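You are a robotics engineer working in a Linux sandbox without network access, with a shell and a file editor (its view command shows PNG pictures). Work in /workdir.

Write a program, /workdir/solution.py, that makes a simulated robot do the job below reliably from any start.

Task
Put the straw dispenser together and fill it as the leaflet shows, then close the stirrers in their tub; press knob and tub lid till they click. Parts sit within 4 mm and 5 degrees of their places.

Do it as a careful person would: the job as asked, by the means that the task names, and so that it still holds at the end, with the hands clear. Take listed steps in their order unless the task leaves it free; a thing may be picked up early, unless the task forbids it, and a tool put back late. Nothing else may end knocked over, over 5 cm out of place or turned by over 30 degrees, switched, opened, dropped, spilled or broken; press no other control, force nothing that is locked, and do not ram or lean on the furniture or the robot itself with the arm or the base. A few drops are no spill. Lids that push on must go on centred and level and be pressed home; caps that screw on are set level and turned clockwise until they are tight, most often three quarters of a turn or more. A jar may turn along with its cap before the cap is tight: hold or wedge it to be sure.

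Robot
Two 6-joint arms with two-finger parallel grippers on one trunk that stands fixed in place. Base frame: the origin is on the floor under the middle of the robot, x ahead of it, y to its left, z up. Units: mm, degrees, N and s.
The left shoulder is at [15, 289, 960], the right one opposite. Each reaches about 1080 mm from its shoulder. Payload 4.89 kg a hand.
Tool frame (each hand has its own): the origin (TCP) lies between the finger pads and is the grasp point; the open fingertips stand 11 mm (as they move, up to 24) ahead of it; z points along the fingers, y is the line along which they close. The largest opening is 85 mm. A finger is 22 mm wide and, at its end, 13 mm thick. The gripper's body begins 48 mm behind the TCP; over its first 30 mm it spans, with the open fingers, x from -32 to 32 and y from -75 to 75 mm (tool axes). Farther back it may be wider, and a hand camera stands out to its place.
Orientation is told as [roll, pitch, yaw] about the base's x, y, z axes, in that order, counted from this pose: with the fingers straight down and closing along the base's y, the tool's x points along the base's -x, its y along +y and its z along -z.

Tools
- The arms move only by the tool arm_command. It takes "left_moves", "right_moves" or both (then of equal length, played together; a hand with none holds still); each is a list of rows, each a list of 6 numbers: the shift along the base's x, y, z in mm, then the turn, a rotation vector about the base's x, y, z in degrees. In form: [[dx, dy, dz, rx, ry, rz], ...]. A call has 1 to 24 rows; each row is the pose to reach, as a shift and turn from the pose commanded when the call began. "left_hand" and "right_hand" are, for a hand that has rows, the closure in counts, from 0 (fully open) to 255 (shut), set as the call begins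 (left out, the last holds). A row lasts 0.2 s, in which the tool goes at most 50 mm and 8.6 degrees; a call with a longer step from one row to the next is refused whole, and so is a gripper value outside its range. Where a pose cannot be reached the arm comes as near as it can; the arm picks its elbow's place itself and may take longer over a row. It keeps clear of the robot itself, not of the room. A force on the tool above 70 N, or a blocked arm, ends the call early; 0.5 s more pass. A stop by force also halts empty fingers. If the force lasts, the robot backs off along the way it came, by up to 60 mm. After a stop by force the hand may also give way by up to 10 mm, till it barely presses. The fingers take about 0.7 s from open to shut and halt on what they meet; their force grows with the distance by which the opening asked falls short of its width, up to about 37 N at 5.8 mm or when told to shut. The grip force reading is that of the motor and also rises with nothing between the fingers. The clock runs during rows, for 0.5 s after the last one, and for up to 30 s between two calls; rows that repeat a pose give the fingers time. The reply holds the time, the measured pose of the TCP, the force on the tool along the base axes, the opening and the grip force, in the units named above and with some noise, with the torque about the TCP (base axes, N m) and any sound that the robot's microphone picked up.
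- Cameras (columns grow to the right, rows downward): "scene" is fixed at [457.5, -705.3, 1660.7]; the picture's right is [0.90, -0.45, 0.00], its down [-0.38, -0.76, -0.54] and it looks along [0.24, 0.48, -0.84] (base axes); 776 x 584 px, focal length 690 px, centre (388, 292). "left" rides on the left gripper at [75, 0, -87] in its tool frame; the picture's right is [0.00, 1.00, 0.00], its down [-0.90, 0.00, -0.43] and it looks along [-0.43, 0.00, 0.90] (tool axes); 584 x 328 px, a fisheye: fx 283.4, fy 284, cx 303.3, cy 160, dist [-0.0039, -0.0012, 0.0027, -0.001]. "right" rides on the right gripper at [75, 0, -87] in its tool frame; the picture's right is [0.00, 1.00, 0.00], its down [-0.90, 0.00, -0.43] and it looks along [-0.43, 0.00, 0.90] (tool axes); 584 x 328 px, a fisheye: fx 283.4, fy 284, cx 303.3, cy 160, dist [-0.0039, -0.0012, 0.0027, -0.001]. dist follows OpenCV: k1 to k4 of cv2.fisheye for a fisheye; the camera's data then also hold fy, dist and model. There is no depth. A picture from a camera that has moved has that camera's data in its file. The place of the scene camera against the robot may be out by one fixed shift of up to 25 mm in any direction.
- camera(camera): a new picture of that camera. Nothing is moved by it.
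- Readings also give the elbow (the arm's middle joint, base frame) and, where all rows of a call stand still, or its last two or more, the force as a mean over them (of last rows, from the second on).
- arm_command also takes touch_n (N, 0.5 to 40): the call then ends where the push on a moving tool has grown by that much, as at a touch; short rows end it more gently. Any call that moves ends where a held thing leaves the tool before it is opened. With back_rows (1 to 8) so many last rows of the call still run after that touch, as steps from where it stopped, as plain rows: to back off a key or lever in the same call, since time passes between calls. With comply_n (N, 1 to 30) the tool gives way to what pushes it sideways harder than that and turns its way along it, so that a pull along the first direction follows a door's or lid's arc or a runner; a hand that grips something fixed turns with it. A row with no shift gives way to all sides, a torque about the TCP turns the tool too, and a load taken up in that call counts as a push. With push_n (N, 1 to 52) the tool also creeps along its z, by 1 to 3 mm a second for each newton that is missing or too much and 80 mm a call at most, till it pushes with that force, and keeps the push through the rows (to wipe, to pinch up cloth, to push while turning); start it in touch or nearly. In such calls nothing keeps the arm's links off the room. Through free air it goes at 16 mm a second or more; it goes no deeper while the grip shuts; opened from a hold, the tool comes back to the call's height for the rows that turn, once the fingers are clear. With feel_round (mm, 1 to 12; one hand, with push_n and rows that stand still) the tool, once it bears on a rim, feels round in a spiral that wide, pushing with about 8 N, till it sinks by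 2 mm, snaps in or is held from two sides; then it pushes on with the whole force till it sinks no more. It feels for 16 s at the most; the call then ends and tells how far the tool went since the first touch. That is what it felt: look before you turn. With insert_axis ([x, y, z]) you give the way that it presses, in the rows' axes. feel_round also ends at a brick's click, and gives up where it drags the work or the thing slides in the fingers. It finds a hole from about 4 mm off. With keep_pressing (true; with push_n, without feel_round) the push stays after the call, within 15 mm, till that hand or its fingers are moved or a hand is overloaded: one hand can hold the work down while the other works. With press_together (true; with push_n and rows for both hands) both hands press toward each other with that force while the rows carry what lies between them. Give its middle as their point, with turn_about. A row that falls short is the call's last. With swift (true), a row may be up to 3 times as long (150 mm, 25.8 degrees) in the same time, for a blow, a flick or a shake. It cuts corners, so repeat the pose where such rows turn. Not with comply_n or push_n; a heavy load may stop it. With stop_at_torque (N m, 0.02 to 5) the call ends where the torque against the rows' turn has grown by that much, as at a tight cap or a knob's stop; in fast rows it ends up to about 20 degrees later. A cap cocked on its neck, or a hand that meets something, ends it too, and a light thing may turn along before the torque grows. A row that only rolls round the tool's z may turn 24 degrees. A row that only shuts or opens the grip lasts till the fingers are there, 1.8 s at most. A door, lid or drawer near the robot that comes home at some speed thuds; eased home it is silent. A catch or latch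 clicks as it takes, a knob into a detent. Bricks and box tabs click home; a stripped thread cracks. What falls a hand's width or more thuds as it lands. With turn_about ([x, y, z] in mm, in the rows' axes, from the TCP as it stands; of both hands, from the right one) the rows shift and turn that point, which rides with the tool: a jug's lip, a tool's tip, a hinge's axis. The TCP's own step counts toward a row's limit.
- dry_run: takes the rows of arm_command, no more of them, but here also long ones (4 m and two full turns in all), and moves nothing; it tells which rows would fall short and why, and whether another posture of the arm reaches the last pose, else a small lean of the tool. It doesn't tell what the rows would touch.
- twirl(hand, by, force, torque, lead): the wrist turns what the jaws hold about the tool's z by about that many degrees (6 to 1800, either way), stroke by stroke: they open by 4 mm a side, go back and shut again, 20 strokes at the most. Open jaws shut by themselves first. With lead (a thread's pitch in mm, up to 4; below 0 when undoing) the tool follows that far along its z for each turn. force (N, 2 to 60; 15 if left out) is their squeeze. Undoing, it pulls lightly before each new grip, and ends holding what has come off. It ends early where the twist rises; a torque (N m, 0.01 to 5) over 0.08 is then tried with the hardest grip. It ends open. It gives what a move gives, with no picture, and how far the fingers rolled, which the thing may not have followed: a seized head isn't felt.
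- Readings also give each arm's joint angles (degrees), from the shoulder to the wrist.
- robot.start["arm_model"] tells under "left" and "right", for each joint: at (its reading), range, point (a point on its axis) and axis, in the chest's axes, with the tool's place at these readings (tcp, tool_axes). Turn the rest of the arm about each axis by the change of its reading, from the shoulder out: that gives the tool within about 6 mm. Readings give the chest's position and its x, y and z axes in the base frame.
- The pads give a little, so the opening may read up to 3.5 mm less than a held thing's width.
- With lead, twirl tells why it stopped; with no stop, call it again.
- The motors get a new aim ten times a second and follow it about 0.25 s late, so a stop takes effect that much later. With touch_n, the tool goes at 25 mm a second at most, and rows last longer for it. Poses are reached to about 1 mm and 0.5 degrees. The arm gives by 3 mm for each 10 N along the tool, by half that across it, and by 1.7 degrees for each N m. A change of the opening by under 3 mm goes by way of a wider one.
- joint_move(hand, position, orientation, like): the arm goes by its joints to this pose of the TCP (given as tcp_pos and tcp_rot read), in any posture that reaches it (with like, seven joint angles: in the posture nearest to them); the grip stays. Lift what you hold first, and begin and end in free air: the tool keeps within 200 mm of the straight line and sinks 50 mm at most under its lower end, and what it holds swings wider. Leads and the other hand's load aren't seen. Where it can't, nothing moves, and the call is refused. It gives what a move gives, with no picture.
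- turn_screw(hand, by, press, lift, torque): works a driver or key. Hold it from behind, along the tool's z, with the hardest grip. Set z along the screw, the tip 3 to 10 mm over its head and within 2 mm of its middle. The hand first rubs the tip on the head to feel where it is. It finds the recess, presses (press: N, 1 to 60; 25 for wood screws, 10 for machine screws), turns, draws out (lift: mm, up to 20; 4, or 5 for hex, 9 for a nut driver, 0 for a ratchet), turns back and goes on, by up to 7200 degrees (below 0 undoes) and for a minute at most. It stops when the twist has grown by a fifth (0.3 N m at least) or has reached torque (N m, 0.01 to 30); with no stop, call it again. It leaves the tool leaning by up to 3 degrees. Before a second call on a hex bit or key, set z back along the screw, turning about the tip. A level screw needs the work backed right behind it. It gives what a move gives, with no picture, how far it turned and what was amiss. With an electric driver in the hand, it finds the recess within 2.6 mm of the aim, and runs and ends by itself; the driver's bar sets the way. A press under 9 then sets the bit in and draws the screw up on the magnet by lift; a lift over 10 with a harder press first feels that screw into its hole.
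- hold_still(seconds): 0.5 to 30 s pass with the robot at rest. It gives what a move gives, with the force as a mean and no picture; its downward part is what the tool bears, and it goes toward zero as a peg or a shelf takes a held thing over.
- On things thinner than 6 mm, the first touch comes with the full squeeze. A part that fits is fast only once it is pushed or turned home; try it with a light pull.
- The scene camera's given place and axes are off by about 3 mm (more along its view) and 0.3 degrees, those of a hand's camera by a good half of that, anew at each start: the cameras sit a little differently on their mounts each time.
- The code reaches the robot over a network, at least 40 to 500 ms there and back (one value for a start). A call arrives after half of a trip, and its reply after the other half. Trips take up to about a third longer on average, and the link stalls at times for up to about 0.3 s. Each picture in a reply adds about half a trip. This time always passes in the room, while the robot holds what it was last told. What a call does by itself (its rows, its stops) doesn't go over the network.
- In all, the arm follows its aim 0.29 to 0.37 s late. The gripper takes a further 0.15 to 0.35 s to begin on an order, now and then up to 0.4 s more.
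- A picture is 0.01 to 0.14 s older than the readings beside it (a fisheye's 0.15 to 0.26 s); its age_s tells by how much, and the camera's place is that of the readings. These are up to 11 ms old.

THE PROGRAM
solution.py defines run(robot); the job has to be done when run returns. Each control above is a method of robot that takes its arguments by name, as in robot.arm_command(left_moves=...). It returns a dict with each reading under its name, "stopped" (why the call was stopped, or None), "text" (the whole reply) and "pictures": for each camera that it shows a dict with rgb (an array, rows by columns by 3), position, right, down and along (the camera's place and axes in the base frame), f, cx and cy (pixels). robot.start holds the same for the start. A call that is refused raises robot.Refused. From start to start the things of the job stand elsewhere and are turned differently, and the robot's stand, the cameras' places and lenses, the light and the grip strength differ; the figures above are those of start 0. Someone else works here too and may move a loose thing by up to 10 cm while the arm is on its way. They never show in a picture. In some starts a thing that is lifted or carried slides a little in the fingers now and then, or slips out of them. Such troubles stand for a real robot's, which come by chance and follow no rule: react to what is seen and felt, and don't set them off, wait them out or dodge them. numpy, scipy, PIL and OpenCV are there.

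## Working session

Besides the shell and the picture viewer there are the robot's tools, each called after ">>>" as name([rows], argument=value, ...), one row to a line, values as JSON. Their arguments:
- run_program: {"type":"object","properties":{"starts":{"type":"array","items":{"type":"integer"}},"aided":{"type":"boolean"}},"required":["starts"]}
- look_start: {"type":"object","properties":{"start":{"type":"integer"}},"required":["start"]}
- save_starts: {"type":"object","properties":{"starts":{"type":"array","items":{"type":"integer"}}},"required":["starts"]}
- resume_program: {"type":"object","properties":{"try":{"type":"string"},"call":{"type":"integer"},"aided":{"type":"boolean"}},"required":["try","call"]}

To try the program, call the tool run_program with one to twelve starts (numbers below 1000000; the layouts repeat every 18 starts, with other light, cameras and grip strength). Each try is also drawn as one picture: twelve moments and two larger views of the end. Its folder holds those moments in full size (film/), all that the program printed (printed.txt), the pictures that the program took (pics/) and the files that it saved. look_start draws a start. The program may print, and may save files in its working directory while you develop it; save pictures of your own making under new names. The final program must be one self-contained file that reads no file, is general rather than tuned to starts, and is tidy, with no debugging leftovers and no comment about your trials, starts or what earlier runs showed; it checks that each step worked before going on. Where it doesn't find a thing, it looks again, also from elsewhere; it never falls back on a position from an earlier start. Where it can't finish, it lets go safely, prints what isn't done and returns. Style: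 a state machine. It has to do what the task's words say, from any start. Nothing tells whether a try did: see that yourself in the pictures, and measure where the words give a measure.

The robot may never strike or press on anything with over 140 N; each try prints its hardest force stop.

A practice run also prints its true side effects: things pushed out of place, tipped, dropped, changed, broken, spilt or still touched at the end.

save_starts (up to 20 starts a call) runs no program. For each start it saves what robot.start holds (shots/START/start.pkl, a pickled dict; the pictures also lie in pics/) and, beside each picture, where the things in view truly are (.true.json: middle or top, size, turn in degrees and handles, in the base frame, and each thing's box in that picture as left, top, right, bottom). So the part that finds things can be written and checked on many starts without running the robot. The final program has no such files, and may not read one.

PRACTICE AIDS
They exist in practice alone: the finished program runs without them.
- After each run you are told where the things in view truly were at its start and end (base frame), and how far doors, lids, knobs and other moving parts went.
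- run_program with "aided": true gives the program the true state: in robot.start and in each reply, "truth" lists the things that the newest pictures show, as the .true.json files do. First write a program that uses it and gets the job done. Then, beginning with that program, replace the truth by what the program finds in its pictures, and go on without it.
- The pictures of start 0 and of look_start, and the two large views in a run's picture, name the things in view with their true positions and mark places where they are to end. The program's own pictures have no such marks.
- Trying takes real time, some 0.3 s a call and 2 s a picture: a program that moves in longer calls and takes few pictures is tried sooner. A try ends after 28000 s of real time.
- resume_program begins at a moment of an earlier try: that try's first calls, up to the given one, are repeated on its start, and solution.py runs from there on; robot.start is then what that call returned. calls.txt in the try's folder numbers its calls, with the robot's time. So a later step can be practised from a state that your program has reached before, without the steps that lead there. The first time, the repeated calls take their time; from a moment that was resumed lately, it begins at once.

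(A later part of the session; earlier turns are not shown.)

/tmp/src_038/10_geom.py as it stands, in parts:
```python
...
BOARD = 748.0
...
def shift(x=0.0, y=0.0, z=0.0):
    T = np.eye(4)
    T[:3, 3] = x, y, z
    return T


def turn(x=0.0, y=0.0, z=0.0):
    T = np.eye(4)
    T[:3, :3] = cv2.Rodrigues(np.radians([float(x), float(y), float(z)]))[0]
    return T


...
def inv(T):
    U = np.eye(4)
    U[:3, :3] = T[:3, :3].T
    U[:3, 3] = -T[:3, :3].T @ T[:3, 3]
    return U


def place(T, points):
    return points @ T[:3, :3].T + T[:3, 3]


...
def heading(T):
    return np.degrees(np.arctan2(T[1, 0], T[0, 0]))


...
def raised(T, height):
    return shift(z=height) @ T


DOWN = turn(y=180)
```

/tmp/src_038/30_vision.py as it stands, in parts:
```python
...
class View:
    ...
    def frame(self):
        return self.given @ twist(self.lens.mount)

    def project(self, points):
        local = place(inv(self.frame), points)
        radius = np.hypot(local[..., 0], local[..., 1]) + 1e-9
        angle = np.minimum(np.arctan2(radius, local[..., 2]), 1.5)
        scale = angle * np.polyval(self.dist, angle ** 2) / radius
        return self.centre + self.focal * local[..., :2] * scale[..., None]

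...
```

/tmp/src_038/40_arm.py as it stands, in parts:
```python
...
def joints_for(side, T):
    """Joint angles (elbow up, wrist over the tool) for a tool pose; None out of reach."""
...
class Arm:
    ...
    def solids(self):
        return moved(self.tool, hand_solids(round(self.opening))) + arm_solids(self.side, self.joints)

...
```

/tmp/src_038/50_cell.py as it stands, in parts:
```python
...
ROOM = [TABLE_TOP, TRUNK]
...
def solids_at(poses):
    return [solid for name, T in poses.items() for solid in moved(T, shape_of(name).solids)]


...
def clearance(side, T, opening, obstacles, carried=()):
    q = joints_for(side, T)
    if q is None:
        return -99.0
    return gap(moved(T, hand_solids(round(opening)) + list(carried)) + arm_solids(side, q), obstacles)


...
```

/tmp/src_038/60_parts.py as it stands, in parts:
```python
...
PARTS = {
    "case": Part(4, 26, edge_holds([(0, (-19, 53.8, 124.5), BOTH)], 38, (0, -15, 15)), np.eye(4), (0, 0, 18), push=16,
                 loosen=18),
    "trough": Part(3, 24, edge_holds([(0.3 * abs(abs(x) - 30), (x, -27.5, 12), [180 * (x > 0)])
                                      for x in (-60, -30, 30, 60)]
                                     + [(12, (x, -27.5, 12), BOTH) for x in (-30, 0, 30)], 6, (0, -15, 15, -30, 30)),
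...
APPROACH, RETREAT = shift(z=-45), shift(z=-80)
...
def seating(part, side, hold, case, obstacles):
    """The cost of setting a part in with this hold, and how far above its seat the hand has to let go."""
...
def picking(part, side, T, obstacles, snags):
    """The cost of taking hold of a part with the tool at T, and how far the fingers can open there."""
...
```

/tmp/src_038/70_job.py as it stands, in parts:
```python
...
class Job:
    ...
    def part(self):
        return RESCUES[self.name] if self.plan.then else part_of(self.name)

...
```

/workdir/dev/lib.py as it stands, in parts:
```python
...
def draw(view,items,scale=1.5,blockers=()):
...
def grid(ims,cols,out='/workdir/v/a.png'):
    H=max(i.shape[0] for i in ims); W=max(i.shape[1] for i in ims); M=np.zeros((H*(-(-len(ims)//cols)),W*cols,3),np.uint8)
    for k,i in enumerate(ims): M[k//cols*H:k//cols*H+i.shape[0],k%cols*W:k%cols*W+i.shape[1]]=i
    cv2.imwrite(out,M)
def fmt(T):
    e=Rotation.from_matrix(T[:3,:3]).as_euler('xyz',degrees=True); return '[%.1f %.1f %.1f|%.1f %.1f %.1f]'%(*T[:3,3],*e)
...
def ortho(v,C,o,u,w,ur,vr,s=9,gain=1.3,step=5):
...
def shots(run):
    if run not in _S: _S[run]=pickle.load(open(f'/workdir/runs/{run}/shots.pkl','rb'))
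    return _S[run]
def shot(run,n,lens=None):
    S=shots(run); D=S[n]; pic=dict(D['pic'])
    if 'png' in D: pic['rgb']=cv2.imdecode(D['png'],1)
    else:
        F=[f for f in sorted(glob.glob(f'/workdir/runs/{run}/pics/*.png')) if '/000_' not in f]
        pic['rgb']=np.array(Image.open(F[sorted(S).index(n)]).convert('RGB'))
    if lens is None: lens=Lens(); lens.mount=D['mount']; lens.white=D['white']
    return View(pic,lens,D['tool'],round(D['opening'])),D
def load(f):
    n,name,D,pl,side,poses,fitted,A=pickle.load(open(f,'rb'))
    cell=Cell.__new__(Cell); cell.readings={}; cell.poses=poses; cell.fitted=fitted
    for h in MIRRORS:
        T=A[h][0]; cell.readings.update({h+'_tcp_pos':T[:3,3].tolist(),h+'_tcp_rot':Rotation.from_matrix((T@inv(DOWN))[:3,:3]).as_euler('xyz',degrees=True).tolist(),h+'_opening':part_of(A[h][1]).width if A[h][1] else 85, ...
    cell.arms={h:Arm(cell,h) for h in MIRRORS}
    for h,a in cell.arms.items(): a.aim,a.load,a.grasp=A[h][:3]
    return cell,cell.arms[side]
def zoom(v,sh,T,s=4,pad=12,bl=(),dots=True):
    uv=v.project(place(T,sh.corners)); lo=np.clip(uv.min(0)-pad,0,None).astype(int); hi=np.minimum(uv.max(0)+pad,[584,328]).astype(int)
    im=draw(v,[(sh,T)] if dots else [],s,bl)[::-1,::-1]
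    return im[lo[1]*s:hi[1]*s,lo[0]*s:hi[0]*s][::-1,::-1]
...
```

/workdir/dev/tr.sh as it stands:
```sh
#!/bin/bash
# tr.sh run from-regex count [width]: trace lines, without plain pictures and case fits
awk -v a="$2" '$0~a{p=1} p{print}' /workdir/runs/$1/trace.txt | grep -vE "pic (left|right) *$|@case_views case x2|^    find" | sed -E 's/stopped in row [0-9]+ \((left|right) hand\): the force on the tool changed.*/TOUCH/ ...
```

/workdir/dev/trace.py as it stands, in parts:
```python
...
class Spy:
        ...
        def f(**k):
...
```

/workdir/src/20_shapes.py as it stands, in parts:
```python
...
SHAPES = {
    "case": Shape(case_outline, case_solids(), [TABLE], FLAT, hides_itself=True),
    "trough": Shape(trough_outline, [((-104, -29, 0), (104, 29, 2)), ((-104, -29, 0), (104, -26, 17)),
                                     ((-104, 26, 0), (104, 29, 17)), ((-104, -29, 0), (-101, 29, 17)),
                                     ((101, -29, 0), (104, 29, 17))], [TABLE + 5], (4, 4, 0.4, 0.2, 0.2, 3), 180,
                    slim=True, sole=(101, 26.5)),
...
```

```bash
cd /workdir; for d in runs/03[78]_*; do echo $d $(( ${d##*start} % 18 )) $(grep -A3 '== locate knob' $d/trace.txt | grep plan | tail -1) $(grep -A12 '== pick knob' $d/trace.txt | grep -oE ' o(2[0-9]|3[0-9])\.[0-9]' | head -2) $(grep -E 'r[0-9]+T|l[0-9]+T' $d/trace.txt | grep -m1 snap | cut -c1-70); done; cat > dev/q.py <<'E'
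exec(open('/workdir/dev/lib.py').read())
run='038_start116'
S=shots(run); ims=[]
ns=[n for n,d in S.items() if d['name']=='knob' and d['state'] in('locate','pick')][:3]
for n in ns:
    v,D=shot(run,n); sh=SHAPES['knob']
    ims.append(draw(v,[],1.5))
ims.append(zoom(v,sh,D['poses']['knob'],5,30,dots=False))
grid(ims,2)
E
python3 dev/q.py
```

```text
runs/037_start100 10 o28.8 o28.8 106 t283 r8T [131.2 0.4 45.5|0.2 -0.3 0.1] F[ 0.1 -0.1 -1. ] M[ 1 -2
runs/037_start101 11 o29.2 o29.2 125 t328 r8T [130.9 0.3 45.0|-0.3 -0.6 -0.1] F[ 0.2 -0.4 -0.4] M[ 1
runs/037_start102 12 o28.9 o28.9 148 t376 r8T [130.8 -0.5 46.6|0.0 -0.5 0.1] F[ 1. -0.5 -0.2] M[-1 -
runs/037_start103 13 o28.9 o28.9 108 t272 r8T [130.7 0.6 45.9|0.0 -0.5 -0.1] F[-1.5 -1.2 0.1] M[ 0 -
runs/037_start104 14 o29.3 o29.0 128 t321 r8T [131.0 -0.4 45.6|0.3 -0.4 0.0] F[ 2. -0.7 -0.5] M[ 1 -
runs/037_start105 15 o34.9 o34.9 153 t374 r8T [130.8 -0.3 46.2|0.1 -0.6 -0.0] F[ 1. 0.3 -0.2] M[ 0
runs/037_start106 16 o29.4 o29.4 123 t355 r8T [130.3 0.3 45.5|0.0 -0.3 -0.1] F[2.1 0.2 0.1] M[-2 0
runs/037_start107 17 o29.5 o29.5 128 t333 r8T [129.0 1.0 46.0|0.4 -0.2 0.4] F[ 1.3 -0.2 -0.3] M[ 1 -3
runs/037_start108 0 o32.1 o30.2 155 t413 r8T [131.1 0.3 46.8|0.1 -0.6 -0.3] F[-1.3 0.3 -0.1] M[-2
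runs/037_start109 1 o29.2 o29.2 133 t349 r8T [130.8 0.2 45.4|0.0 -0.7 0.0] F[-0.1 0.1 0.2] M[ 1 -5
runs/037_start110 2 o29.1 o29.1 214 t544 r8T [130.4 1.0 45.9|0.0 -0.3 -0.1] F[-0.6 0.7 -0.3] M[ -2
runs/037_start111 3 o29.3 o29.3 131 t330 r8T [131.2 0.0 46.9|-0.0 -0.7 -0.0] F[ 1. 0. -0.5] M[-1
runs/038_start112 4 o28.9 o28.9 140 t338 r8T [131.5 -0.6 44.4|-0.2 -0.3 -0.4] F[1.4 0.4 0.6] M[0 5 1
runs/038_start113 5 o28.8 o28.8 144 t386 r8T [131.3 -0.3 45.9|-0.0 -0.1 -0.3] F[-0.5 0.1 0.2] M[ -
runs/038_start114 6 o29.2 o29.2 136 t372 r8T [131.1 -0.0 46.0|0.2 -0.4 -0.1] F[1.3 0.6 0.4] M[-1 -4
runs/038_start115 7 o30.0 o30.0 109 t291 r8T [130.2 -0.2 46.0|0.2 -0.5 0.0] F[1.1 0.3 0.3] M[ 1 -5 -
runs/038_start116 8 o33.2 o32.9 344 t896 r8T [131.5 -1.8 46.9|0.0 -0.7 -0.0] F[ 1.3 0.6 -0.5] M[ 1
runs/038_start117 9 o28.7 o28.7 146 t360 r8T [132.1 -0.1 45.6|-0.2 -0.4 -0.2] F[ 0.4 -0.1 -1.5] M[ 2
runs/038_start119 11 o29.4 o29.4 158 t393 r8T [131.2 0.1 46.2|0.1 -0.5 0.1] F[ 2. 1.2 -0.3] M[ 0 5
runs/038_start121 13 o28.9 o28.9 112 t282 r8T [131.2 0.7 47.4|0.3 -0.5 0.2] F[ 1.8 -1.2 -0.8] M[ -3 -
runs/038_start124 16 o29.3 o29.3 128 t309 r8T [131.3 0.3 46.3|0.0 -0.4 0.1] F[ 1.7 -0.6 0.2] M[ 1 -1
runs/038_start126 0 o30.1 o30.1 137 t346 r8T [131.2 1.8 46.8|-0.2 -0.6 -0.4] F[-0.3 0.5 -0.9] M[ 2
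runs/038_start133 7 o30.2 o30.2 111 t284 r8T [130.2 0.1 46.9|0.0 -0.5 -0.1] F[-0.2 1. -0.6] M[-3
runs/038_start137 11 o30.1 o30.1 196 t574 r8T [131.3 -0.4 44.7|0.0 -0.3 -0.1] F[-0.8 -0.1 -0.7] M[0 3
```

View /workdir/v/a.png

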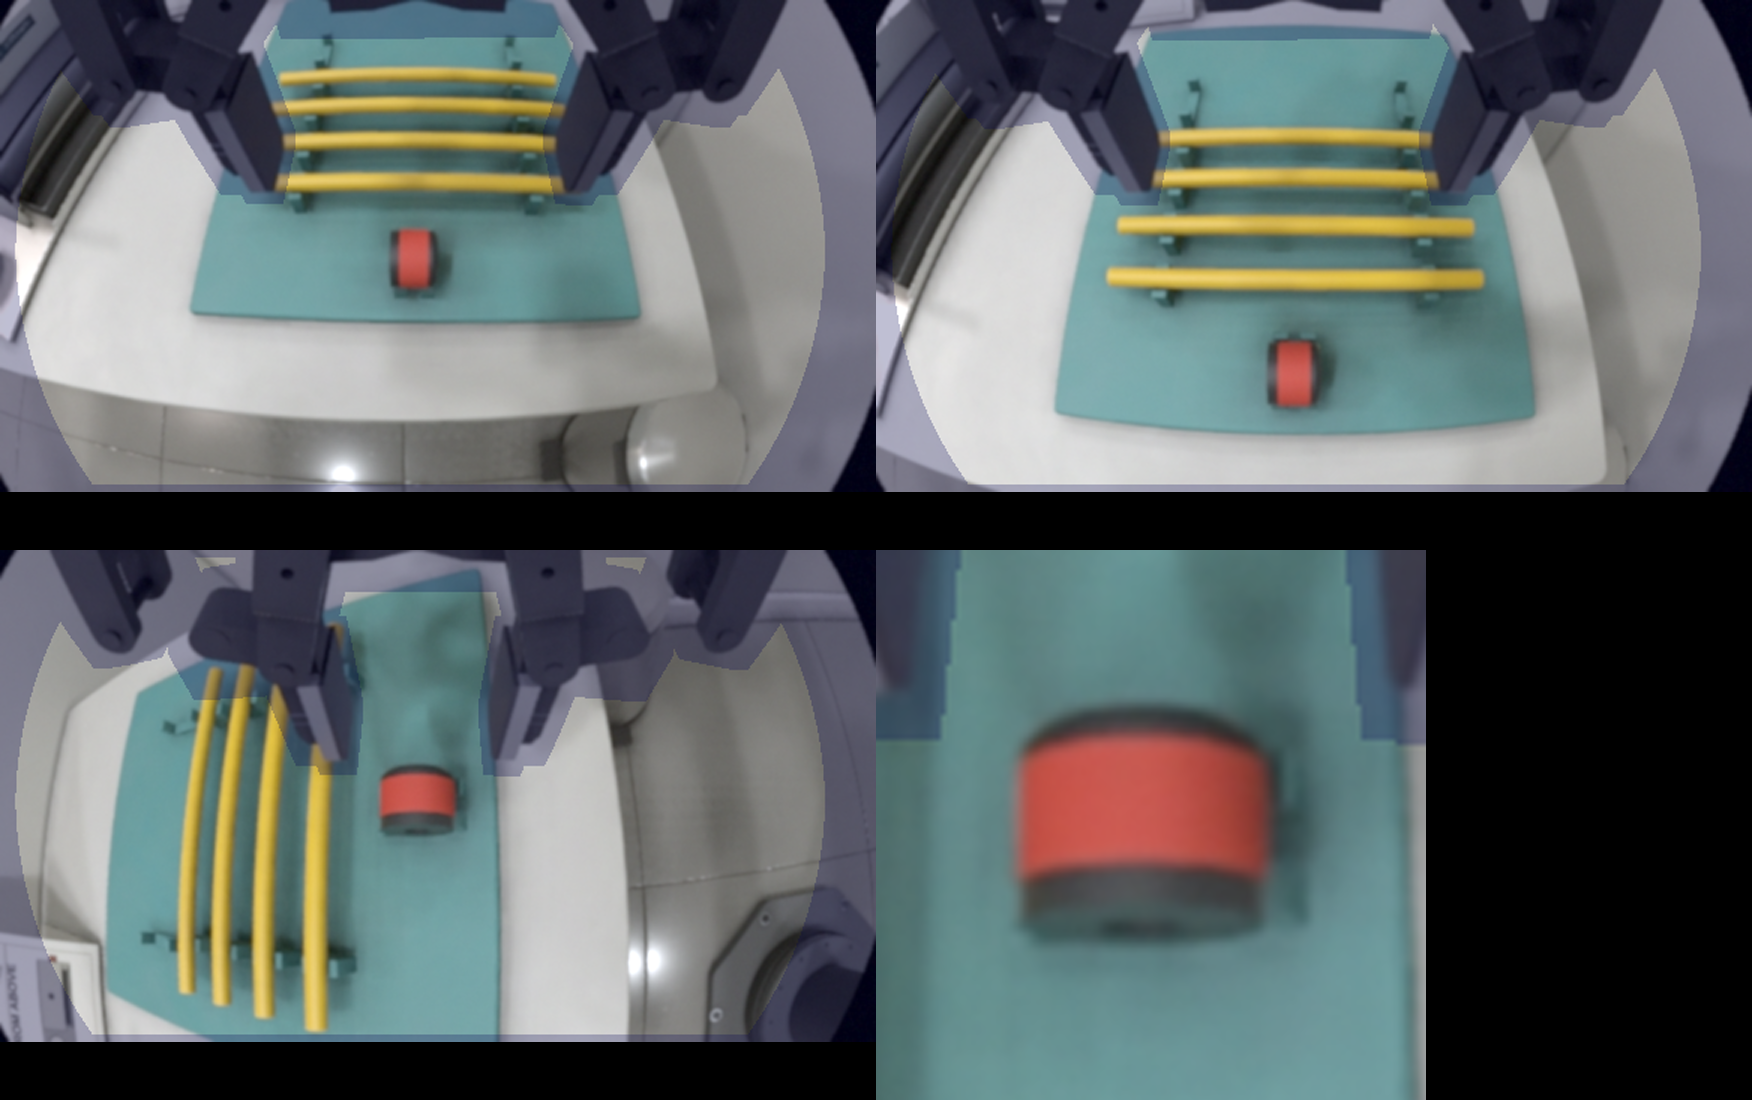

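```bash
cd /workdir; for d in runs/03[78]_*; do echo ${d##*start} $(( ${d##*start} % 18 )) $(grep -B1 '== pick knob' $d/trace.txt | grep plan | tail -1) $(grep -A9 '== pick knob' $d/trace.txt | grep -E 'g[12][0-9]' | tail -2 | grep -oE 'F\[.*' | head -2); done | cut -c1-190; cat > dev/q.py <<'E'
exec(open('/workdir/dev/lib.py').read())
run='038_start116'
S=shots(run); ims=[]
K=[d for d in S.values() if d['name']=='knob' and d['state']=='pick'][-1]['poses']['knob']
K=shift(*K[:2,3],BOARD)@turn(z=heading(K))
ns=[n for n,d in S.items() if d['name'].startswith('straw') and d['state'] in('locate','pick')]
for n in ns:
    v,D=shot(run,n); e=place(inv(K),v.frame[:3,3]); uv=v.project(K[:3,3]); print(n,e,uv)
    if 20<uv[0]<560 and 20<uv[1]<310 and v.free[int(uv[1]),int(uv[0])]: ims.append(ortho(v,K,(0,0,0),X,Y,(-25,25),(-35,35),7,1.6))
grid(ims[:8],4)
E
python3 dev/q.py
```

```text
100 10 plan right 32 [7.1 0.0 19.4|0.0 12.0 0.0] 0 F[-0.3 0.8 -0.5] M[0 1 1] o28.8 g26.8 F[-0.1 0.1 -0. ] M[ 2 2 -2] o28.8 g26.7
101 11 plan right 49 [7.1 0.0 19.4|0.0 12.0 0.0] 0
102 12 plan right 36 [7.1 0.0 19.4|0.0 12.0 0.0] 0
103 13 plan right 29 [7.1 0.0 19.4|0.0 12.0 0.0] 0
104 14 plan right 42 [7.1 0.0 19.4|0.0 12.0 0.0] 0 F[-0.4 -0.7 0.9] M[ 0 3 -1] o29.3 g19.2 F[ 0.8 -0.2 -0.4] M[-2 1 -1] o29.0 g19.0
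105 15 plan right 43 [7.1 0.0 19.4|0.0 12.0 0.0] 0
106 16 plan right 30 [7.1 0.0 19.4|0.0 12.0 0.0] 0
107 17 plan right 31 [7.1 0.0 19.4|0.0 12.0 0.0] 0
108 0 plan right 64 [7.1 -4.0 18.9|12.3 11.7 2.5] 0 F[-1.8 -2.7 2.5] M[ 2 10 -25] o32.1 g25.9 F[-1. -0.6 0. ] M[-3 2 0] o30.2 g26.6
109 1 plan right 31 [7.1 0.0 19.4|0.0 12.0 0.0] 0
110 2 plan right 52 [7.1 0.0 19.4|0.0 12.0 0.0] 0 F[0. 0.4 0. ] M[ 3 0 -3] o28.8 g22.4 F[ 0.4 -0.4 -0. ] M[ 3 3 -1] o28.8 g22.8
111 3 plan right 30 [7.1 0.0 19.4|0.0 12.0 0.0] 0 F[-0.5 2.9 0.8] M[ 8 4 -3] o29.3 g21.4 F[-0.6 -0.7 -0.8] M[-1 -2 2] o29.3 g21.9
112 4 plan right 43 [7.1 -0.0 19.4|0.0 -12.0 180.0] 0
113 5 plan right 45 [7.1 -0.0 19.4|0.0 -12.0 180.0] 0
114 6 plan right 38 [7.1 0.0 19.4|0.0 12.0 0.0] 0
115 7 plan right 62 [7.1 -4.0 18.9|12.3 11.7 2.5] 0
116 8 plan right 100 [7.1 -7.3 18.0|22.4 11.1 4.6] 0 F[-1.8 -2. -0.6] M[-5 7 -3] o32.4 g23.3 F[ 0.4 0.6 -0.1] M[-1 2 -3] o29.4 g22.7
117 9 plan right 35 [7.1 0.0 19.4|0.0 12.0 0.0] 0
119 11 plan right 29 [7.1 0.0 19.4|0.0 12.0 0.0] 0 F[ 0.1 0.4 -0.6] M[-5 1 0] o29.4 g22.9 F[ 0.4 -0.3 -0.7] M[ 2 -1 1] o29.4 g22.6
121 13 plan right 36 [7.1 0.0 19.4|0.0 12.0 0.0] 0
124 16 plan right 36 [7.1 0.0 19.4|0.0 12.0 0.0] 0
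126 0 plan right 63 [7.1 -4.0 18.9|12.3 11.7 2.5] 0 F[-1. -0.6 2.5] M[-4 3 2] o30.1 g26.0 F[-0.2 0.4 0.3] M[ 2 1 -2] o30.1 g25.7
133 7 plan right 69 [7.1 -4.0 18.9|12.3 11.7 2.5] 0
137 11 plan right 59 [7.1 -4.0 18.9|12.3 11.7 2.5] 0
377 [  3.71 -46.11 219.17] [305.69  91.47]
379 [  0.89  13.02 219.47] [305.54  15.86]
381 [ 90.2   51.69 171.77] [371.22 171.27]
403 [  0.92 -15.41 218.68] [304.57  53.96]
405 [ -0.86  44.59 218.38] [305.48 -22.93]
407 [ 88.87  83.15 171.57] [413.55 170.84]
426 [ -0.3   16.26 218.07] [303.64  11.1 ]
428 [ -3.78  74.56 218.78] [302.5  -59.94]
430 [ 86.35 114.47 172.17] [449.45 168.99]
449 [ -0.28  47.02 219.48] [305.71 -25.81]
451 [ -3.84 106.62 219.48] [304.42 -94.04]
453 [-96.64 138.09 172.08] [125.86 170.17]
```

View /workdir/v/a.png

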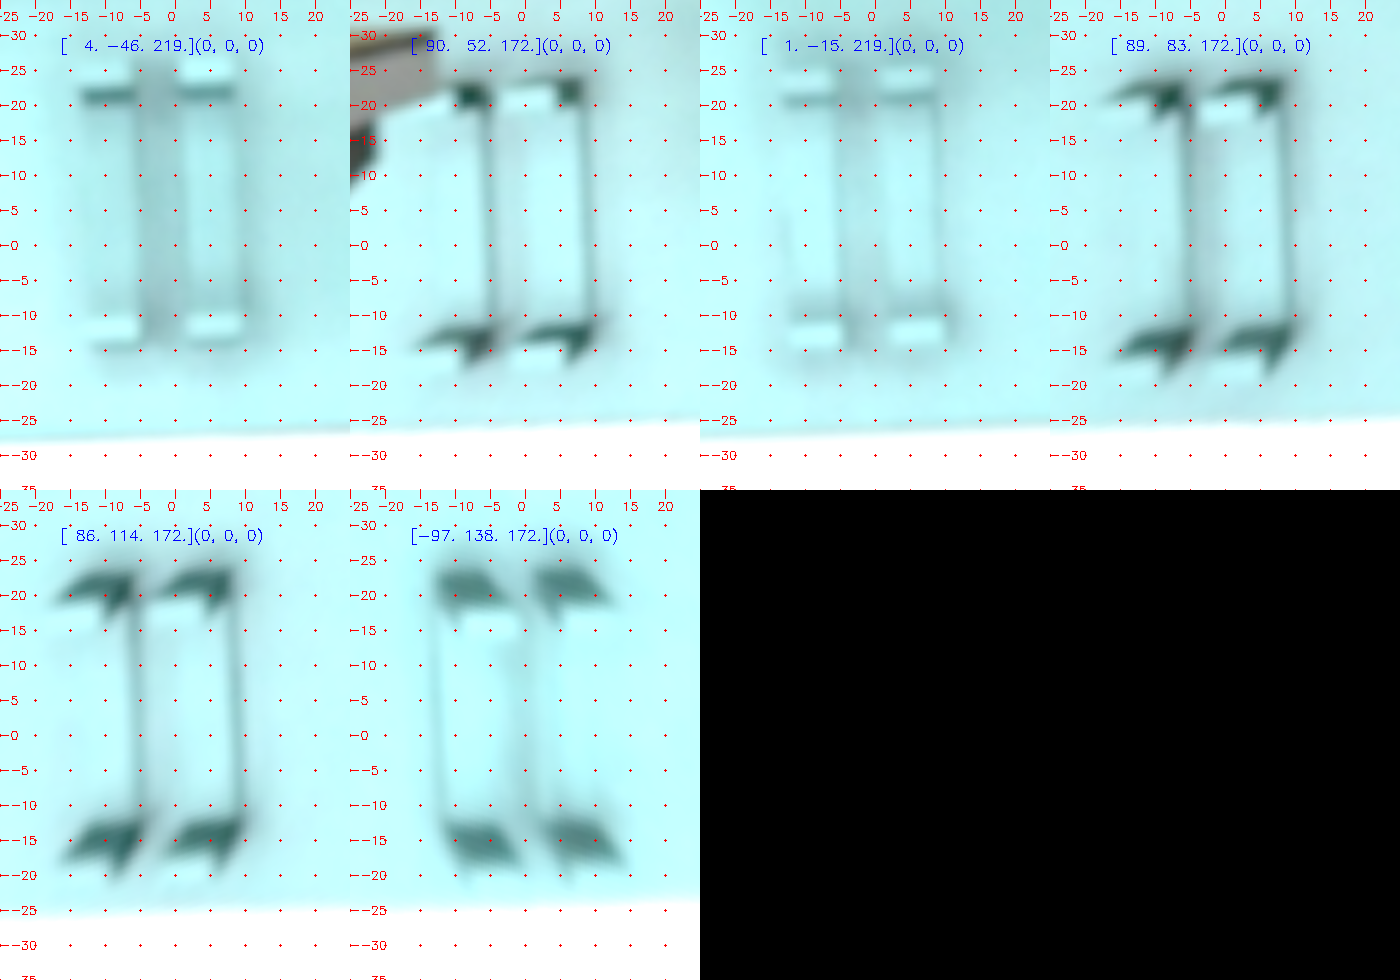

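```bash
cd /workdir; cat > dev/q.py <<'E'
exec(open('/workdir/dev/lib.py').read())
for run in ('038_start116','038_start126','038_start115','038_start137'):
    F=[f for f in sorted(glob.glob(f'runs/{run}/state_*'),key=lambda f:int(f.split('_')[-1][:-4])) if pickle.load(open(f,'rb'))[2]['todo'][:1]==['knob'] and pickle.load(open(f,'rb'))[1]=='choose']
    cell,arm=load(F[-1]); cell.snags=[]; part=PARTS['knob']; ob=cell.solids('knob')+ROOM
    print(run,fmt(cell.poses['case']),fmt(cell.poses['knob']))
    for cost,hold in part.holds[:20]:
        print('  ',round(cost),fmt(hold@DOWN),'pick %.0f'%picking(part,'right',cell.poses['knob']@hold,ob,[])[0],'seat %.0f'%seating(part,'right',hold,cell.poses['case'],ob)[0])
E
python3 dev/q.py | grep -v "seat inf" 
```

```text
038_start116 [707.4 -2.4 740.0|0.0 -0.0 -15.1] [555.8 -322.2 764.7|-0.0 -0.6 -93.7]
   53 [7.1 -7.3 18.0|22.4 11.1 4.6] pick 29 seat 16
038_start126 [801.4 -202.5 740.0|0.0 0.0 -36.0] [637.1 -494.5 765.6|0.0 0.2 -85.3]
   33 [7.1 -4.0 18.9|12.3 11.7 2.5] pick 9 seat 16
   42 [7.1 -4.0 18.9|-12.3 -11.7 -177.5] pick 9 seat 16
   53 [7.1 -7.3 18.0|22.4 11.1 4.6] pick 27 seat 16
   62 [7.1 -7.3 18.0|-22.4 -11.1 -175.4] pick 27 seat 16
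   69 [10.3 -7.5 18.6|23.3 18.5 7.8] pick 27 seat 15
   78 [10.3 -7.5 18.6|-23.3 -18.5 -172.2] pick 27 seat 19
038_start115 [761.5 -192.1 740.0|0.0 -0.0 -28.1] [598.2 -494.8 765.7|0.0 -0.6 -86.6]
   33 [7.1 -4.0 18.9|12.3 11.7 2.5] pick 8 seat 16
   53 [7.1 -7.3 18.0|22.4 11.1 4.6] pick 26 seat 16
   69 [10.3 -7.5 18.6|23.3 18.5 7.8] pick 26 seat 14
038_start137 [526.4 -118.4 740.0|0.0 0.0 -77.8] [477.5 -406.2 764.1|-0.0 0.0 -88.4]
   9 [7.1 0.0 19.4|0.0 12.0 0.0] pick 8 seat 13
   18 [7.1 -0.0 19.4|0.0 -12.0 180.0] pick 8 seat 13
   25 [10.3 0.0 20.0|0.0 20.0 0.0] pick 8 seat 11
   33 [7.1 4.0 18.9|-12.3 11.7 -2.5] pick 16 seat 13
   33 [7.1 -4.0 18.9|12.3 11.7 2.5] pick 13 seat 13
   34 [10.3 -0.0 20.0|0.0 -20.0 180.0] pick 8 seat 11
   42 [7.1 4.0 18.9|12.3 -11.7 177.5] pick 16 seat 13
   42 [7.1 -4.0 18.9|-12.3 -11.7 -177.5] pick 13 seat 13
   49 [10.3 4.2 19.6|-12.7 19.5 -4.3] pick 16 seat 11
   49 [10.3 -4.2 19.6|12.7 19.5 4.3] pick 13 seat 11
   53 [7.1 7.3 18.0|-22.4 11.1 -4.6] pick 32 seat 13
   53 [7.1 -7.3 18.0|22.4 11.1 4.6] pick inf seat 13
   58 [10.3 4.2 19.6|12.7 -19.5 175.7] pick 16 seat 11
   58 [10.3 -4.2 19.6|-12.7 -19.5 -175.7] pick 13 seat 11
   62 [7.1 7.3 18.0|22.4 -11.1 175.4] pick 32 seat 13
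   62 [7.1 -7.3 18.0|-22.4 -11.1 -175.4] pick inf seat 13
   69 [10.3 7.5 18.6|-23.3 18.5 -7.8] pick 32 seat 11
   69 [10.3 -7.5 18.6|23.3 18.5 7.8] pick 31 seat 11
   78 [10.3 7.5 18.6|23.3 -18.5 172.2] pick 32 seat 11
   78 [10.3 -7.5 18.6|-23.3 -18.5 -172.2] pick 31 seat 11
```

```bash
cd /workdir; dev/tr.sh 038_start126 '== pick knob' 42 150; echo; dev/tr.sh 038_start137 '== choose knob' 8 150;  dev/tr.sh 038_start137 '== pick knob' 14 150
```

```text
== pick knob n113 t294
 114 t300 r16 [38.5 -354.7 86.9|12.1 12.3 -46.8] F[-0.4 -0.5 0.4] M[-1 -1 1] o43.8 g0.0
 pick knob x1 d[0.2 0.4 0|0.0 -0.1 -0.3] share 0.94
 pick knob x3 d[0.2 0.2 0.2|0.0 -0.6 -0.3] share 0.91
 116 t302 r3 [38.1 -353.7 87.2|12.5 12.0 -47.2] F[ 0.2 0.5 -0.6] M[ 1 1 -3] o43.8 g0.0
 117 t305 r12T [39.0 -341.7 43.4|12.5 12.0 -47.2] F[ 0.1 0.2 -0.4] M[0 0 1] o43.8 g0.2
 118 t307 r3 [39.1 -341.7 44.9|12.4 11.9 -47.2] F[-1. -0.6 2.5] M[-4 3 2] o30.1 g26.0
 119 t309 r7 [36.8 -331.6 59.1|0.2 0.3 -49.7] F[-0.2 0.4 0.3] M[ 2 1 -2] o30.1 g25.7
== carry knob n119 t309
 120 t314 r21 [155.7 -0.8 47.0|-0.1 0 0.1] F[-1. -1.1 -0.8] M[-2 -3 0] o30.1 g25.6
== align knob n120 t314
 122 t320 l19 [-124.2 42.5 185.9|0.1 -46.0 -8.9] F[-0.3 0.5 -0.5] M[-2 1 -1] o85.2 g0.1
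 124 t325 r3 [155.5 -0.3 46.7|0 -0.1 0.0] F[0.3 0.5 0.7] M[1 1 0] o30.1 g25.7
 125 t326 r3 [155.5 -0.3 46.6|0 -0.1 0.0] F[ 0.3 -0.4 0.4] M[-6 2 0] o30.1 g26.0
 slid [-0.4 1.1 0.7|-0.1 -0.6 0.1] obs [-124.4 44.4 186.0|0.1 -46.0 -9.2]
== insert knob n125 t326
 126 t328 r8T [142.0 0.4 45.6|0.2 0 -0.1] F[-0.8 0.3 -0.9] M[ 0 -1 -5] o30.1 g26.1 TOUCH
!! TROUBLE it caught 10.0 mm short of its seat
== recover knob n126 t328
 127 t330 r4 [155.6 0.5 45.3|0.1 0.3 -0.1] F[-0.4 -0. 0.3] M[ 3 -1 -1] o30.1 g25.8
== carry knob n127 t330
 130 t334 r3 [156.1 0.2 46.8|0.1 0.5 0.1] F[-0.2 -0.4 0.3] M[0 1 6] o30.1 g26.1
 slid [-0.1 0.1 -1.2|0 0.1 -0.1] obs [-124.2 44.6 186.0|0.1 -46.0 -9.1]
== insert knob n130 t334
 131 t336 r8T [142.9 0.2 47.0|0.2 0.4 0.1] F[ 1.2 0.2 -1.1] M[ 5 -2 0] o30.1 g26.0 TOUCH
!! TROUBLE it caught 11.0 mm short of its seat
== recover knob n131 t336
 132 t338 r4 [155.6 -0.7 47.3|0.2 0.3 0.1] F[-0.6 -0.2 -0.7] M[0 1 1] o30.1 g25.9
== carry knob n132 t338
 135 t342 r3 [156.9 0.2 46.5|0.2 0.4 0.2] F[ 0.5 -0.3 -1. ] M[-1 0 -1] o30.1 g25.6
 136 t344 r3 [155.8 1.0 46.0|-0.2 -0.2 -0.3] F[0.5 1.1 1. ] M[ 0 3 -1] o30.1 g25.9
 slid [0.1 0.4 0.3|0 0.1 0] obs [-123.8 44.6 186.0|0.1 -46.0 -9.0]
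== insert knob n136 t344
 137 t346 r8T [131.2 1.8 46.8|-0.2 -0.6 -0.4] F[-0.3 0.5 -0.9] M[ 2 3 -5] o30.1 g25.7 heard: snap TOUCH
== release knob n137 t346
 138 t348 r3 [131.3 1.7 46.8|-0.2 -0.6 -0.4] F[ 0. -0. -0.2] M[ 1 1 -1] o38.0 g0.0
 139 t350 r7 [148.5 -12.6 109.0|11.9 11.5 2.2] F[-0.5 -0.6 -0.4] M[0 2 0] o38.0 g0.1
== tick_off knob n139 t350
 plan right 29 [25.0 0 83.9|0.0 0 180.0] 0 
== locate window n139 t350
 locate window x2 d[2.2 -1.6 -3.4|-0.1 0.1 0.1] share 0.99
 plan right 31 [25.0 0 83.9|0.0 0 180.0] 0 

== choose knob n89 t261
!! TROUBLE no hand can take it to its seat
== recover knob n89 t261
== arrange knob n118 t324
 plan right 115 [7.1 7.3 18.0|-22.4 11.1 -4.6] 0 
== locate knob n118 t324
 locate knob x2 d[-0.3 0.1 0|0.0 0.3 0.3] share 0.95
 plan right 115 [7.1 7.3 18.0|-22.4 11.1 -4.6] 0 
== pick knob n122 t361
 123 t368 r16 [-323.5 -205.0 83.1|-22.3 11.6 -126.8] F[ 1. -0.3 -0.8] M[2 1 1] o44.1 g0.0
 pick knob x1 d[0.4 0.3 0.0|0 -0.1 0.3] share 0.94
 pick knob x3 d[0.3 0.2 -0.2|0.0 -0.8 0] share 0.86
 125 t371 r3 [-323.3 -204.9 83.1|-22.4 10.9 -126.8] F[ 0.4 -0.4 -0.2] M[ 1 -2 -1] o44.1 g0.0
 126 t373 r3 [-322.0 -204.1 83.3|-22.2 10.5 -126.8] F[-0.2 -0.7 0.2] M[-1 -1 0] o44.1 g0.1
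 127 t376 r12T [-328.9 -189.1 46.7|-22.1 10.5 -126.8] F[-0.2 0.5 1.2] M[-3 -4 1] o44.1 g0.1 TOUCH
!! TROUBLE the fingers met something on the way down
== recover knob n127 t376
 128 t378 r3 [-328.9 -189.1 46.8|-22.1 10.5 -126.8] F[-0.5 0.8 -0.1] M[ 1 -6 0] o44.1 g0.1
 129 t380 r8 [-321.3 -204.1 83.5|-22.2 10.5 -126.8] F[ 0.7 -0.1 -0.2] M[ 3 -1 2] o44.1 g0.0
== survey knob n129 t380
== arrange knob n157 t436
 plan right 18 [-19.0 53.8 110.9|0.0 0 0.0] 0 
```

```bash
cd /workdir; cat > dev/q.py <<'E'
exec(open('/workdir/dev/lib.py').read())
for run,ns in (('038_start137',(89,118)),('038_start119',(90,))):
  print(sorted(int(f.split('_')[-1][:-4]) for f in glob.glob(f'runs/{run}/state_*'))[:14])
  for n in ns:
    cell,arm=load(f'runs/{run}/state_{n}.pkl'); cell.snags=[]; part=PARTS['knob']; ob=cell.solids('knob')+ROOM
    print(run,n,fmt(cell.poses['case']),fmt(cell.poses['knob']),fmt(cell.poses['straw 1']),fmt(cell.poses['board 1']))
    for cost,hold in part.holds[:3]:
        T=cell.poses['knob']@hold; q=joints_for('right',T)
        print('  ',round(cost),fmt(hold@DOWN),'pick %.0f'%picking(part,'right',T,ob,[])[0],'seat %.0f'%seating(part,'right',hold,cell.poses['case'],ob)[0],q)
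        S=cell.poses['case']@part.seat@hold
        print('     ',[joints_for('right',U) for U in (S,S@APPROACH,cell.poses['case']@shift(*part.entry)@part.seat@hold,raised(cell.poses['case']@shift(*part.entry)@part.seat@hold,80))])
        for U,o in ((T,44),(S,38)):
          print('     ',{k:round(clearance('right',U,o,solids_at({k:P})),1) for k,P in cell.poses.items() if k!='knob' and clearance('right',U,o,solids_at({k:P}))<10})
E
python3 dev/q.py; grep -n -A3 '== arrange\|== check case' runs/038_start137/trace.txt | cut -c1-150 | head -40
```

```text
[22, 28, 35, 45, 61, 72, 89, 118, 127, 157, 167, 178, 188, 198]
038_start137 89 [651.9 -70.2 740.0|0.0 -0.0 34.2] [477.3 -408.3 763.8|0.0 -0.8 -89.1] [524.2 -406.8 767.2|0.0 -2.2 92.5] [608.0 -403.6 740.0|0.0 0.0 2.1]
   9 [7.1 0.0 19.4|0.0 12.0 0.0] pick 8 seat inf [-24.36  14.63 136.16 145.95  79.87  64.29]
      [array([ 22.56,  64.77,  36.8 ,  89.81,  92.4 , -11.36]), array([ 22.68,  65.6 ,  28.66,  82.49,  92.37, -11.23]), array([ 22.87,  71.18,  23.88,  83.29,  92.33, -11.05]), None]
      {'straw 1': np.float64(7.2)}
      {'case': np.float64(5.6)}
   18 [7.1 -0.0 19.4|0.0 -12.0 180.0] pick 8 seat inf [ -24.36   14.63  136.16  145.95   79.87 -115.71]
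      [array([ 22.56,  64.77,  36.8 ,  89.81,  92.4 , 168.64]), array([ 22.68,  65.6 ,  28.66,  82.49,  92.37, 168.77]), array([ 22.87,  71.18,  23.88,  83.29,  92.33, 168.95]), None]
      {'straw 1': np.float64(7.2)}
      {'case': np.float64(5.6)}
   25 [10.3 0.0 20.0|0.0 20.0 0.0] pick 7 seat inf [-28.88  15.22 135.09 140.48  73.4   58.75]
      [None, None, None, None]
      {'straw 1': np.float64(7.4)}
      {'board 1': -99.0, 'board 2': -99.0, 'case': -99.0, 'leaflet': -99.0, 'straw 1': -99.0, 'straw 2': -99.0, 'straw 3': -99.0, 'straw 4': -99.0, 'cover': -99.0, 'tub': -99.0, 'bundle': -99.0, 'lid': -99.0, 'window': -99.0}
038_start137 118 [651.9 -70.9 740.0|0.0 0.0 34.4] [477.3 -406.3 764.5|0.0 -0.0 -88.1] [524.2 -405.1 766.8|0.0 -0.9 92.3] [607.9 -402.0 740.0|0.0 0.0 2.0]
   9 [7.1 0.0 19.4|0.0 12.0 0.0] pick 7 seat inf [-24.47  14.61 135.93 145.17  79.29  63.16]
      [array([ 22.58,  64.68,  36.99,  89.92,  92.45, -11.61]), array([ 22.7 ,  65.48,  28.9 ,  82.62,  92.42, -11.48]), array([ 22.9 ,  71.04,  24.18,  83.45,  92.38, -11.29]), None]
      {'straw 1': np.float64(7.3)}
      {'case': np.float64(5.6)}
   18 [7.1 -0.0 19.4|0.0 -12.0 180.0] pick 7 seat inf [ -24.47   14.61  135.93  145.17   79.29 -116.84]
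      [array([ 22.58,  64.68,  36.99,  89.92,  92.45, 168.39]), array([ 22.7 ,  65.48,  28.9 ,  82.62,  92.42, 168.52]), array([ 22.9 ,  71.04,  24.18,  83.45,  92.38, 168.71]), None]
      {'straw 1': np.float64(7.3)}
      {'case': np.float64(5.6)}
   25 [10.3 0.0 20.0|0.0 20.0 0.0] pick 7 seat inf [-28.92  15.31 134.75 139.52  72.94  57.63]
      [None, None, None, None]
      {'straw 1': np.float64(7.3)}
      {'board 1': -99.0, 'board 2': -99.0, 'case': -99.0, 'leaflet': -99.0, 'straw 1': -99.0, 'straw 2': -99.0, 'straw 3': -99.0, 'straw 4': -99.0, 'cover': -99.0, 'tub': -99.0, 'bundle': -99.0, 'lid': -99.0, 'window': -99.0}
[22, 28, 35, 45, 60, 73, 90, 119, 130, 141, 151, 160, 172, 192]
038_start119 90 [652.2 -70.7 740.0|0.0 0.0 34.0] [477.5 -406.7 765.6|0.0 -0.5 -87.7] [523.9 -405.8 767.5|0.0 -2.1 92.5] [607.8 -402.8 740.0|0.0 -0.0 2.0]
   9 [7.1 0.0 19.4|0.0 12.0 0.0] pick 10 seat inf [-24.21  14.42 135.83 145.06  79.73  62.98]
      [array([ 22.49,  64.79,  36.78,  89.8 ,  92.38, -11.27]), array([ 22.61,  65.61,  28.63,  82.47,  92.35, -11.15]), array([ 22.8 ,  71.2 ,  23.84,  83.27,  92.32, -10.97]), None]
      {'straw 1': np.float64(6.7)}
      {'case': np.float64(5.6)}
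   18 [7.1 -0.0 19.4|0.0 -12.0 180.0] pick 10 seat inf [ -24.21   14.42  135.83  145.06   79.73 -117.02]
      [array([ 22.49,  64.79,  36.78,  89.8 ,  92.38, 168.73]), array([ 22.61,  65.61,  28.63,  82.47,  92.35, 168.85]), array([ 22.8 ,  71.2 ,  23.84,  83.27,  92.32, 169.03]), None]
      {'straw 1': np.float64(6.7)}
      {'case': np.float64(5.6)}
   25 [10.3 0.0 20.0|0.0 20.0 0.0] pick 10 seat inf [-28.66  15.1  134.62 139.39  73.38  57.48]
      [None, None, None, None]
      {'straw 1': np.float64(6.8)}
      {'board 1': -99.0, 'board 2': -99.0, 'case': -99.0, 'leaflet': -99.0, 'straw 1': -99.0, 'straw 2': -99.0, 'straw 3': -99.0, 'straw 4': -99.0, 'cover': -99.0, 'tub': -99.0, 'bundle': -99.0, 'lid': -99.0, 'window': -99.0}
25:== arrange trough n22 t45 cpu99
26-== choose trough n22 t45 cpu100
27-  24 pic left 
28-  26 pic left 
--
155:== arrange knob n118 t324 cpu235
156-== choose knob n118 t324 cpu236
157-    plan right 115 [7.1 7.3 18.0|-22.4 11.1 -4.6] 0  
158-== locate knob n118 t324 cpu236
--
200:== arrange knob n157 t436 cpu345
201-== choose case n157 t436 cpu359
202-    plan right 18 [-19.0 53.8 110.9|0.0 -0.0 0.0] 0  
203-== locate case n157 t436 cpu359
--
225:== check case n172 t508 cpu362
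226-  173 t513 r15 [-90.9 16.1 199.2|-0.2 -0.1 90.1] F[ 0.3 -0.8  0.8] M[ 1 -2 -1] o84.6 g0.1
227-  174 pic right 
228-  175 t516 r7 [40.3 16.1 199.6|-0.3 -0.1 90.0] F[-0.5  0.1  0. ] M[ 0  0 -2] o84.6 g0.0
```

```bash
cd /workdir; grep -h "@gauge case x3" runs/03[78]_*/trace.txt | awk '{print $4,$5,$6}' | tr '\n' ';' | cut -c1-1500; echo; dev/tr.sh 038_start115 '== thread window' 42 150;  dev/tr.sh 038_start133 '== insert window' 16 150
```

```text
d[-0.2 -1.1 0.0|0.0;d[-1.0 2.4 -0.0|0.0;d[-0.4 0.3 -0.0|0.0;d[1.3 -0.2 -0.0|0.0;d[0.1 0.3 0.0|0.0;d[0.1 -0.6 0.0|0.0;d[-0.0 -0.3 0.0|-0.0;d[-0.8 0.9 -0.0|0.0;d[0.6 -0.3 0.0|0.0;d[0.4 -0.4 0.0|0.0;d[0.4 0.2 -0.0|0.0;d[-0.1 -0.3 -0.0|0.0;d[-0.1 0.8 0.0|0.0;d[0.1 -1.5 0.0|0.0;d[-0.1 0.8 -0.0|0.0;d[-0.6 -0.4 -0.0|0.0;d[-0.2 0.3 0.0|-0.0;d[0.2 -0.9 0.0|0.0;d[-1.6 0.9 0.0|-0.0;d[0.7 -1.3 -0.0|0.0;d[0.8 0.1 -0.0|0.0;d[-0.0 0.0 -0.0|0.0;d[1.4 1.6 -0.0|0.0;d[-0.1 -0.2 -0.0|0.0;d[-0.4 -1.7 0.0|0.0;d[0.2 1.1 0.0|0.0;d[0.3 -1.5 -0.0|-0.0;d[1.6 2.1 0.0|0.0;d[0.1 -2.0 -0.0|0.0;d[0.0 1.2 -0.0|0.0;d[0.4 0.5 -0.0|-0.0;d[0.0 0.0 -0.0|-0.0;d[-2.4 -0.1 -0.0|0.0;d[0.6 1.4 0.0|0.0;d[1.1 -1.5 -0.0|-0.0;d[-0.6 0.4 -0.0|0.0;d[-1.0 -1.3 -0.0|-0.0;d[-0.0 -0.0 -0.0|0.0;d[0.0 1.4 0.0|-0.0;d[0.9 -0.8 0.0|-0.0;d[0.4 -1.5 0.0|0.0;d[0.1 1.7 -0.0|0.0;d[0.5 -0.3 -0.0|0.0;d[0.0 0.0 -0.0|0.0;d[1.2 0.1 0.0|-0.0;d[0.7 -0.8 -0.0|0.0;d[0.1 -0.3 0.0|-0.0;d[0.6 0.6 0.0|-0.0;d[-0.2 -0.4 -0.0|0.0;d[0.0 0.0 -0.0|0.0;d[1.6 -0.5 -0.0|-0.0;d[-0.4 -0.0 -0.0|-0.0;d[-0.9 -0.9 -0.0|0.0;d[0.8 0.5 -0.0|0.0;d[-0.3 0.3 0.0|0.0;d[0.0 0.0 0.0|0.0;d[0.7 -0.1 0.0|0.0;d[-0.2 0.4 0.0|0.0;d[-0.5 0.9 -0.0|0.0;d[1.1 -0.3 -0.0|0.0;d[-0.4 -0.3 0.0|0.0;d[-0.0 0.0 0.0|0.0;d[0.2 0.5 0.0|0.0;d[-0.4 -0.7 -0.0|0.0;d[-1.9 0.6 0.0|0.0;d[1.6 -1.6 0.0|0.0;d[-1.4 3.1 0.0|0.0;d[1.2 -1.4 0.0|0.0;d[1.0 0.2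 0.0|0.0;d[-1.3 0.1 0.0|0.0;d[-0.2 -0.1 0.0|0.0;d[0.3 0.0 0.0|-0.0;d[-0.4 -1.5 0.0|-0.0;d[-0.6 1.0 -0.0|0.0;d[0.7 1.2 -0.0|0.0;d[0.7 0.6 0.0|0.0;d[1.0 -0

== thread window n127 t339
 128 t341 r7 [-5.2 -18.0 126.9|0 3.6 0.1] F[ 0.1 0.6 -0.7] M[-4 -2 1] o5.7 g36.5
 129 t345 r21T [1.4 -17.6 127.2|0 3.9 0.1] F[-0.4 -0.2 -1.6] M[-1 5 0] o5.7 g36.3 TOUCH
 130 t347 r2 [0 -17.4 127.0|0 3.8 0.1] F[ 0.6 -0. -1.4] M[-5 -1 -2] o5.7 g36.3
 131 t349 r11T [1.1 -18.2 114.8|0.1 0.6 0.1] F[-0. 1.1 -0.8] M[-2 0 2] o5.7 g35.6 TOUCH
== insert window n131 t349
 132 t354 r18T [0.1 -18.1 39.9|0 0.6 0.1] F[-1.3 0.5 -1.6] M[ 0 -1 2] o5.7 g36.2 TOUCH
== release window n132 t354
 133 t356 r3 [0.1 -18.1 40.0|0 0.6 0.1] F[0.3 0.3 0.4] M[ 0 -4 0] o15.7 g0.0
 134 t358 r7 [24.2 -18.9 167.7|0.0 -0.2 -179.8] F[ 0.5 -0.4 -0.7] M[-1 0 1] o15.7 g0.1
== check window n134 t358
 tracked [-3.9 -0.3 5.6|-4.0 0.0 -0.1] 0.82
 137 t367 l18 [-566.7 457.1 319.1|0.4 0 -31.6] F[0.3 0.4 0.5] M[ 0 2 -4] o85.1 g0.1
 138 t371 r15 [0.9 -2.6 273.5|-0.1 -0.8 90.0] F[-0.2 1.2 -0.2] M[ 0 -4 1] o85.2 g0.1
 tracked [-0.1 -11.3 0.8|-8.6 0.1 -0.1] 0.71
 140 t377 r15 [16.2 -17.2 274.0|0.2 -0.2 0.3] F[ 0.6 -0. -0.6] M[-1 3 1] o85.2 g0.0
 tracked [8.8 1.7 5.2|-2.5 0.3 -0.1] 0.67
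!! TROUBLE it does not lie at its place
== recover window n141 t377
 plan right 14 [-25.0 0.0 83.9|0.0 0 0.0] 0 
== locate window n141 t377
 locate window x2 d[-0.8 -0.3 4.8|0 0.2 0.2] share 0.49
 plan right 14 [-25.0 0.0 83.9|0.0 0 0.0] 0 
== pick window n145 t387
 146 t393 r15 [-14.5 -10.6 180.4|-2.7 0.3 0.2] F[ 0.3 0.6 -0.1] M[-2 -2 2] o25.8 g0.1
 pick window x1 d[0 0.7 0.0|0 0 0.6] share 0.60
 pick window x3 d[0.4 0.1 -0.2|-0.1 0.2 0.3] share 0.41
 148 t395 r3 [-15.3 -9.9 179.6|-2.7 0.3 0.2] F[-0.9 0.4 -0.9] M[-4 0 -2] o25.8 g0.0
 149 t399 r12T [-15.0 -12.3 134.1|-2.6 0.9 0.2] F[-0.2 0.1 0.1] M[-2 2 3] o25.8 g0.0
 150 t401 r3 [-14.7 -13.6 134.1|-2.7 0.9 0.1] F[-1.3 -5.6 1.8] M[-1 -2 -2] o6.2 g37.0
 151 t403 r7 [7.0 -17.3 83.9|-2.7 1.1 0.2] F[-0.3 -2.6 -3. ] M[-3 8 0] o6.2 g36.7
== carry window n151 t403
 152 t405 r6 [4.1 -18.9 133.5|0.1 -1.5 0.0] F[ 6.5 0.4 -1.4] M[ 3 -66 -2] o6.2 g36.6
== align window n152 t405
 154 t411 l18 [-93.9 84.5 262.4|0.2 -46.0 -47.1] F[-0. 0. 1.] M[-1 -3 -1] o85.1 g0.1
 156 t416 r4 [0.2 -19.1 133.5|0 -0.2 -0.1] F[ 0.8 0.3 -1.1] M[0 1 3] o6.2 g36.4
 157 t418 r3 [0.1 -17.4 132.0|0 -0.2 -0.1] F[-0.4 -0. -0.6] M[-1 3 -1] o6.2 g36.6
 slid [9.0 0.7 9.9|0 -2.5 0.7] obs [-94.1 84.7 262.5|0.2 -46.0 -47.2]
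== thread window n157 t418
 158 t420 r8 [-4.6 -16.9 127.1|-0.1 3.6 -0.1] F[-1.3 0.7 -0.1] M[-4 0 -2] o6.2 g36.3
 159 t424 r21T [0.4 -16.9 126.9|-0.1 3.7 -0.1] F[-0.3 0.6 -0.7] M[ 2 10 0] o6.2 g36.3 TOUCH
 160 t425 r2 [-0.3 -17.0 127.8|-0.1 3.6 -0.1] F[-0.6 -1.1 -0.1] M[-2 4 1] o6.2 g36.2
== insert window n136 t344
 137 t348 r18T [0.1 -17.2 39.9|-0.1 0.0 -0.2] F[-0.4 0.5 0.9] M[ 2 -10 -3] o6.1 g33.1 TOUCH
== release window n137 t348
 138 t350 r2 [0.1 -17.2 39.9|-0.1 0.0 -0.2] F[0.9 0. 0.3] M[ 1 -8 -1] o6.1 g33.4
 139 t351 r3 [0.1 -17.2 39.9|-0.1 0.0 -0.2] F[-0.3 -0.5 0. ] M[-1 0 -3] o16.1 g0.1
 140 t353 r7 [28.1 -17.6 172.2|0.0 -3.7 179.9] F[-0.3 -0.6 0.1] M[-2 0 0] o16.1 g0.1
== check window n140 t353
 tracked [7.7 0.4 5.9|-4.0 0 0.2] 0.85
 143 t362 l18 [-562.9 462.3 320.4|0.2 0 -32.2] F[ 0.3 0.4 -0.7] M[ 2 -2 1] o85.1 g0.0
 144 t366 r16 [1.3 -2.2 274.5|0.1 -0.1 89.8] F[ 0.2 -0.4 0.3] M[-4 0 -3] o85.4 g0.0
 tracked [8.0 5.1 5.5|-0.5 0 0.0] 0.77
 146 t372 r15 [15.9 -17.5 273.2|0.1 -0.1 0.0] F[ 0.2 0.5 -0. ] M[-1 -2 -4] o85.4 g0.0
 tracked [8.0 3.4 5.7|-1.7 0.0 0.1] 0.76
!! TROUBLE it does not lie at its place
== recover window n147 t372
 plan right 14 [-25.0 0.0 83.9|0.0 0 0.0] 0 
```

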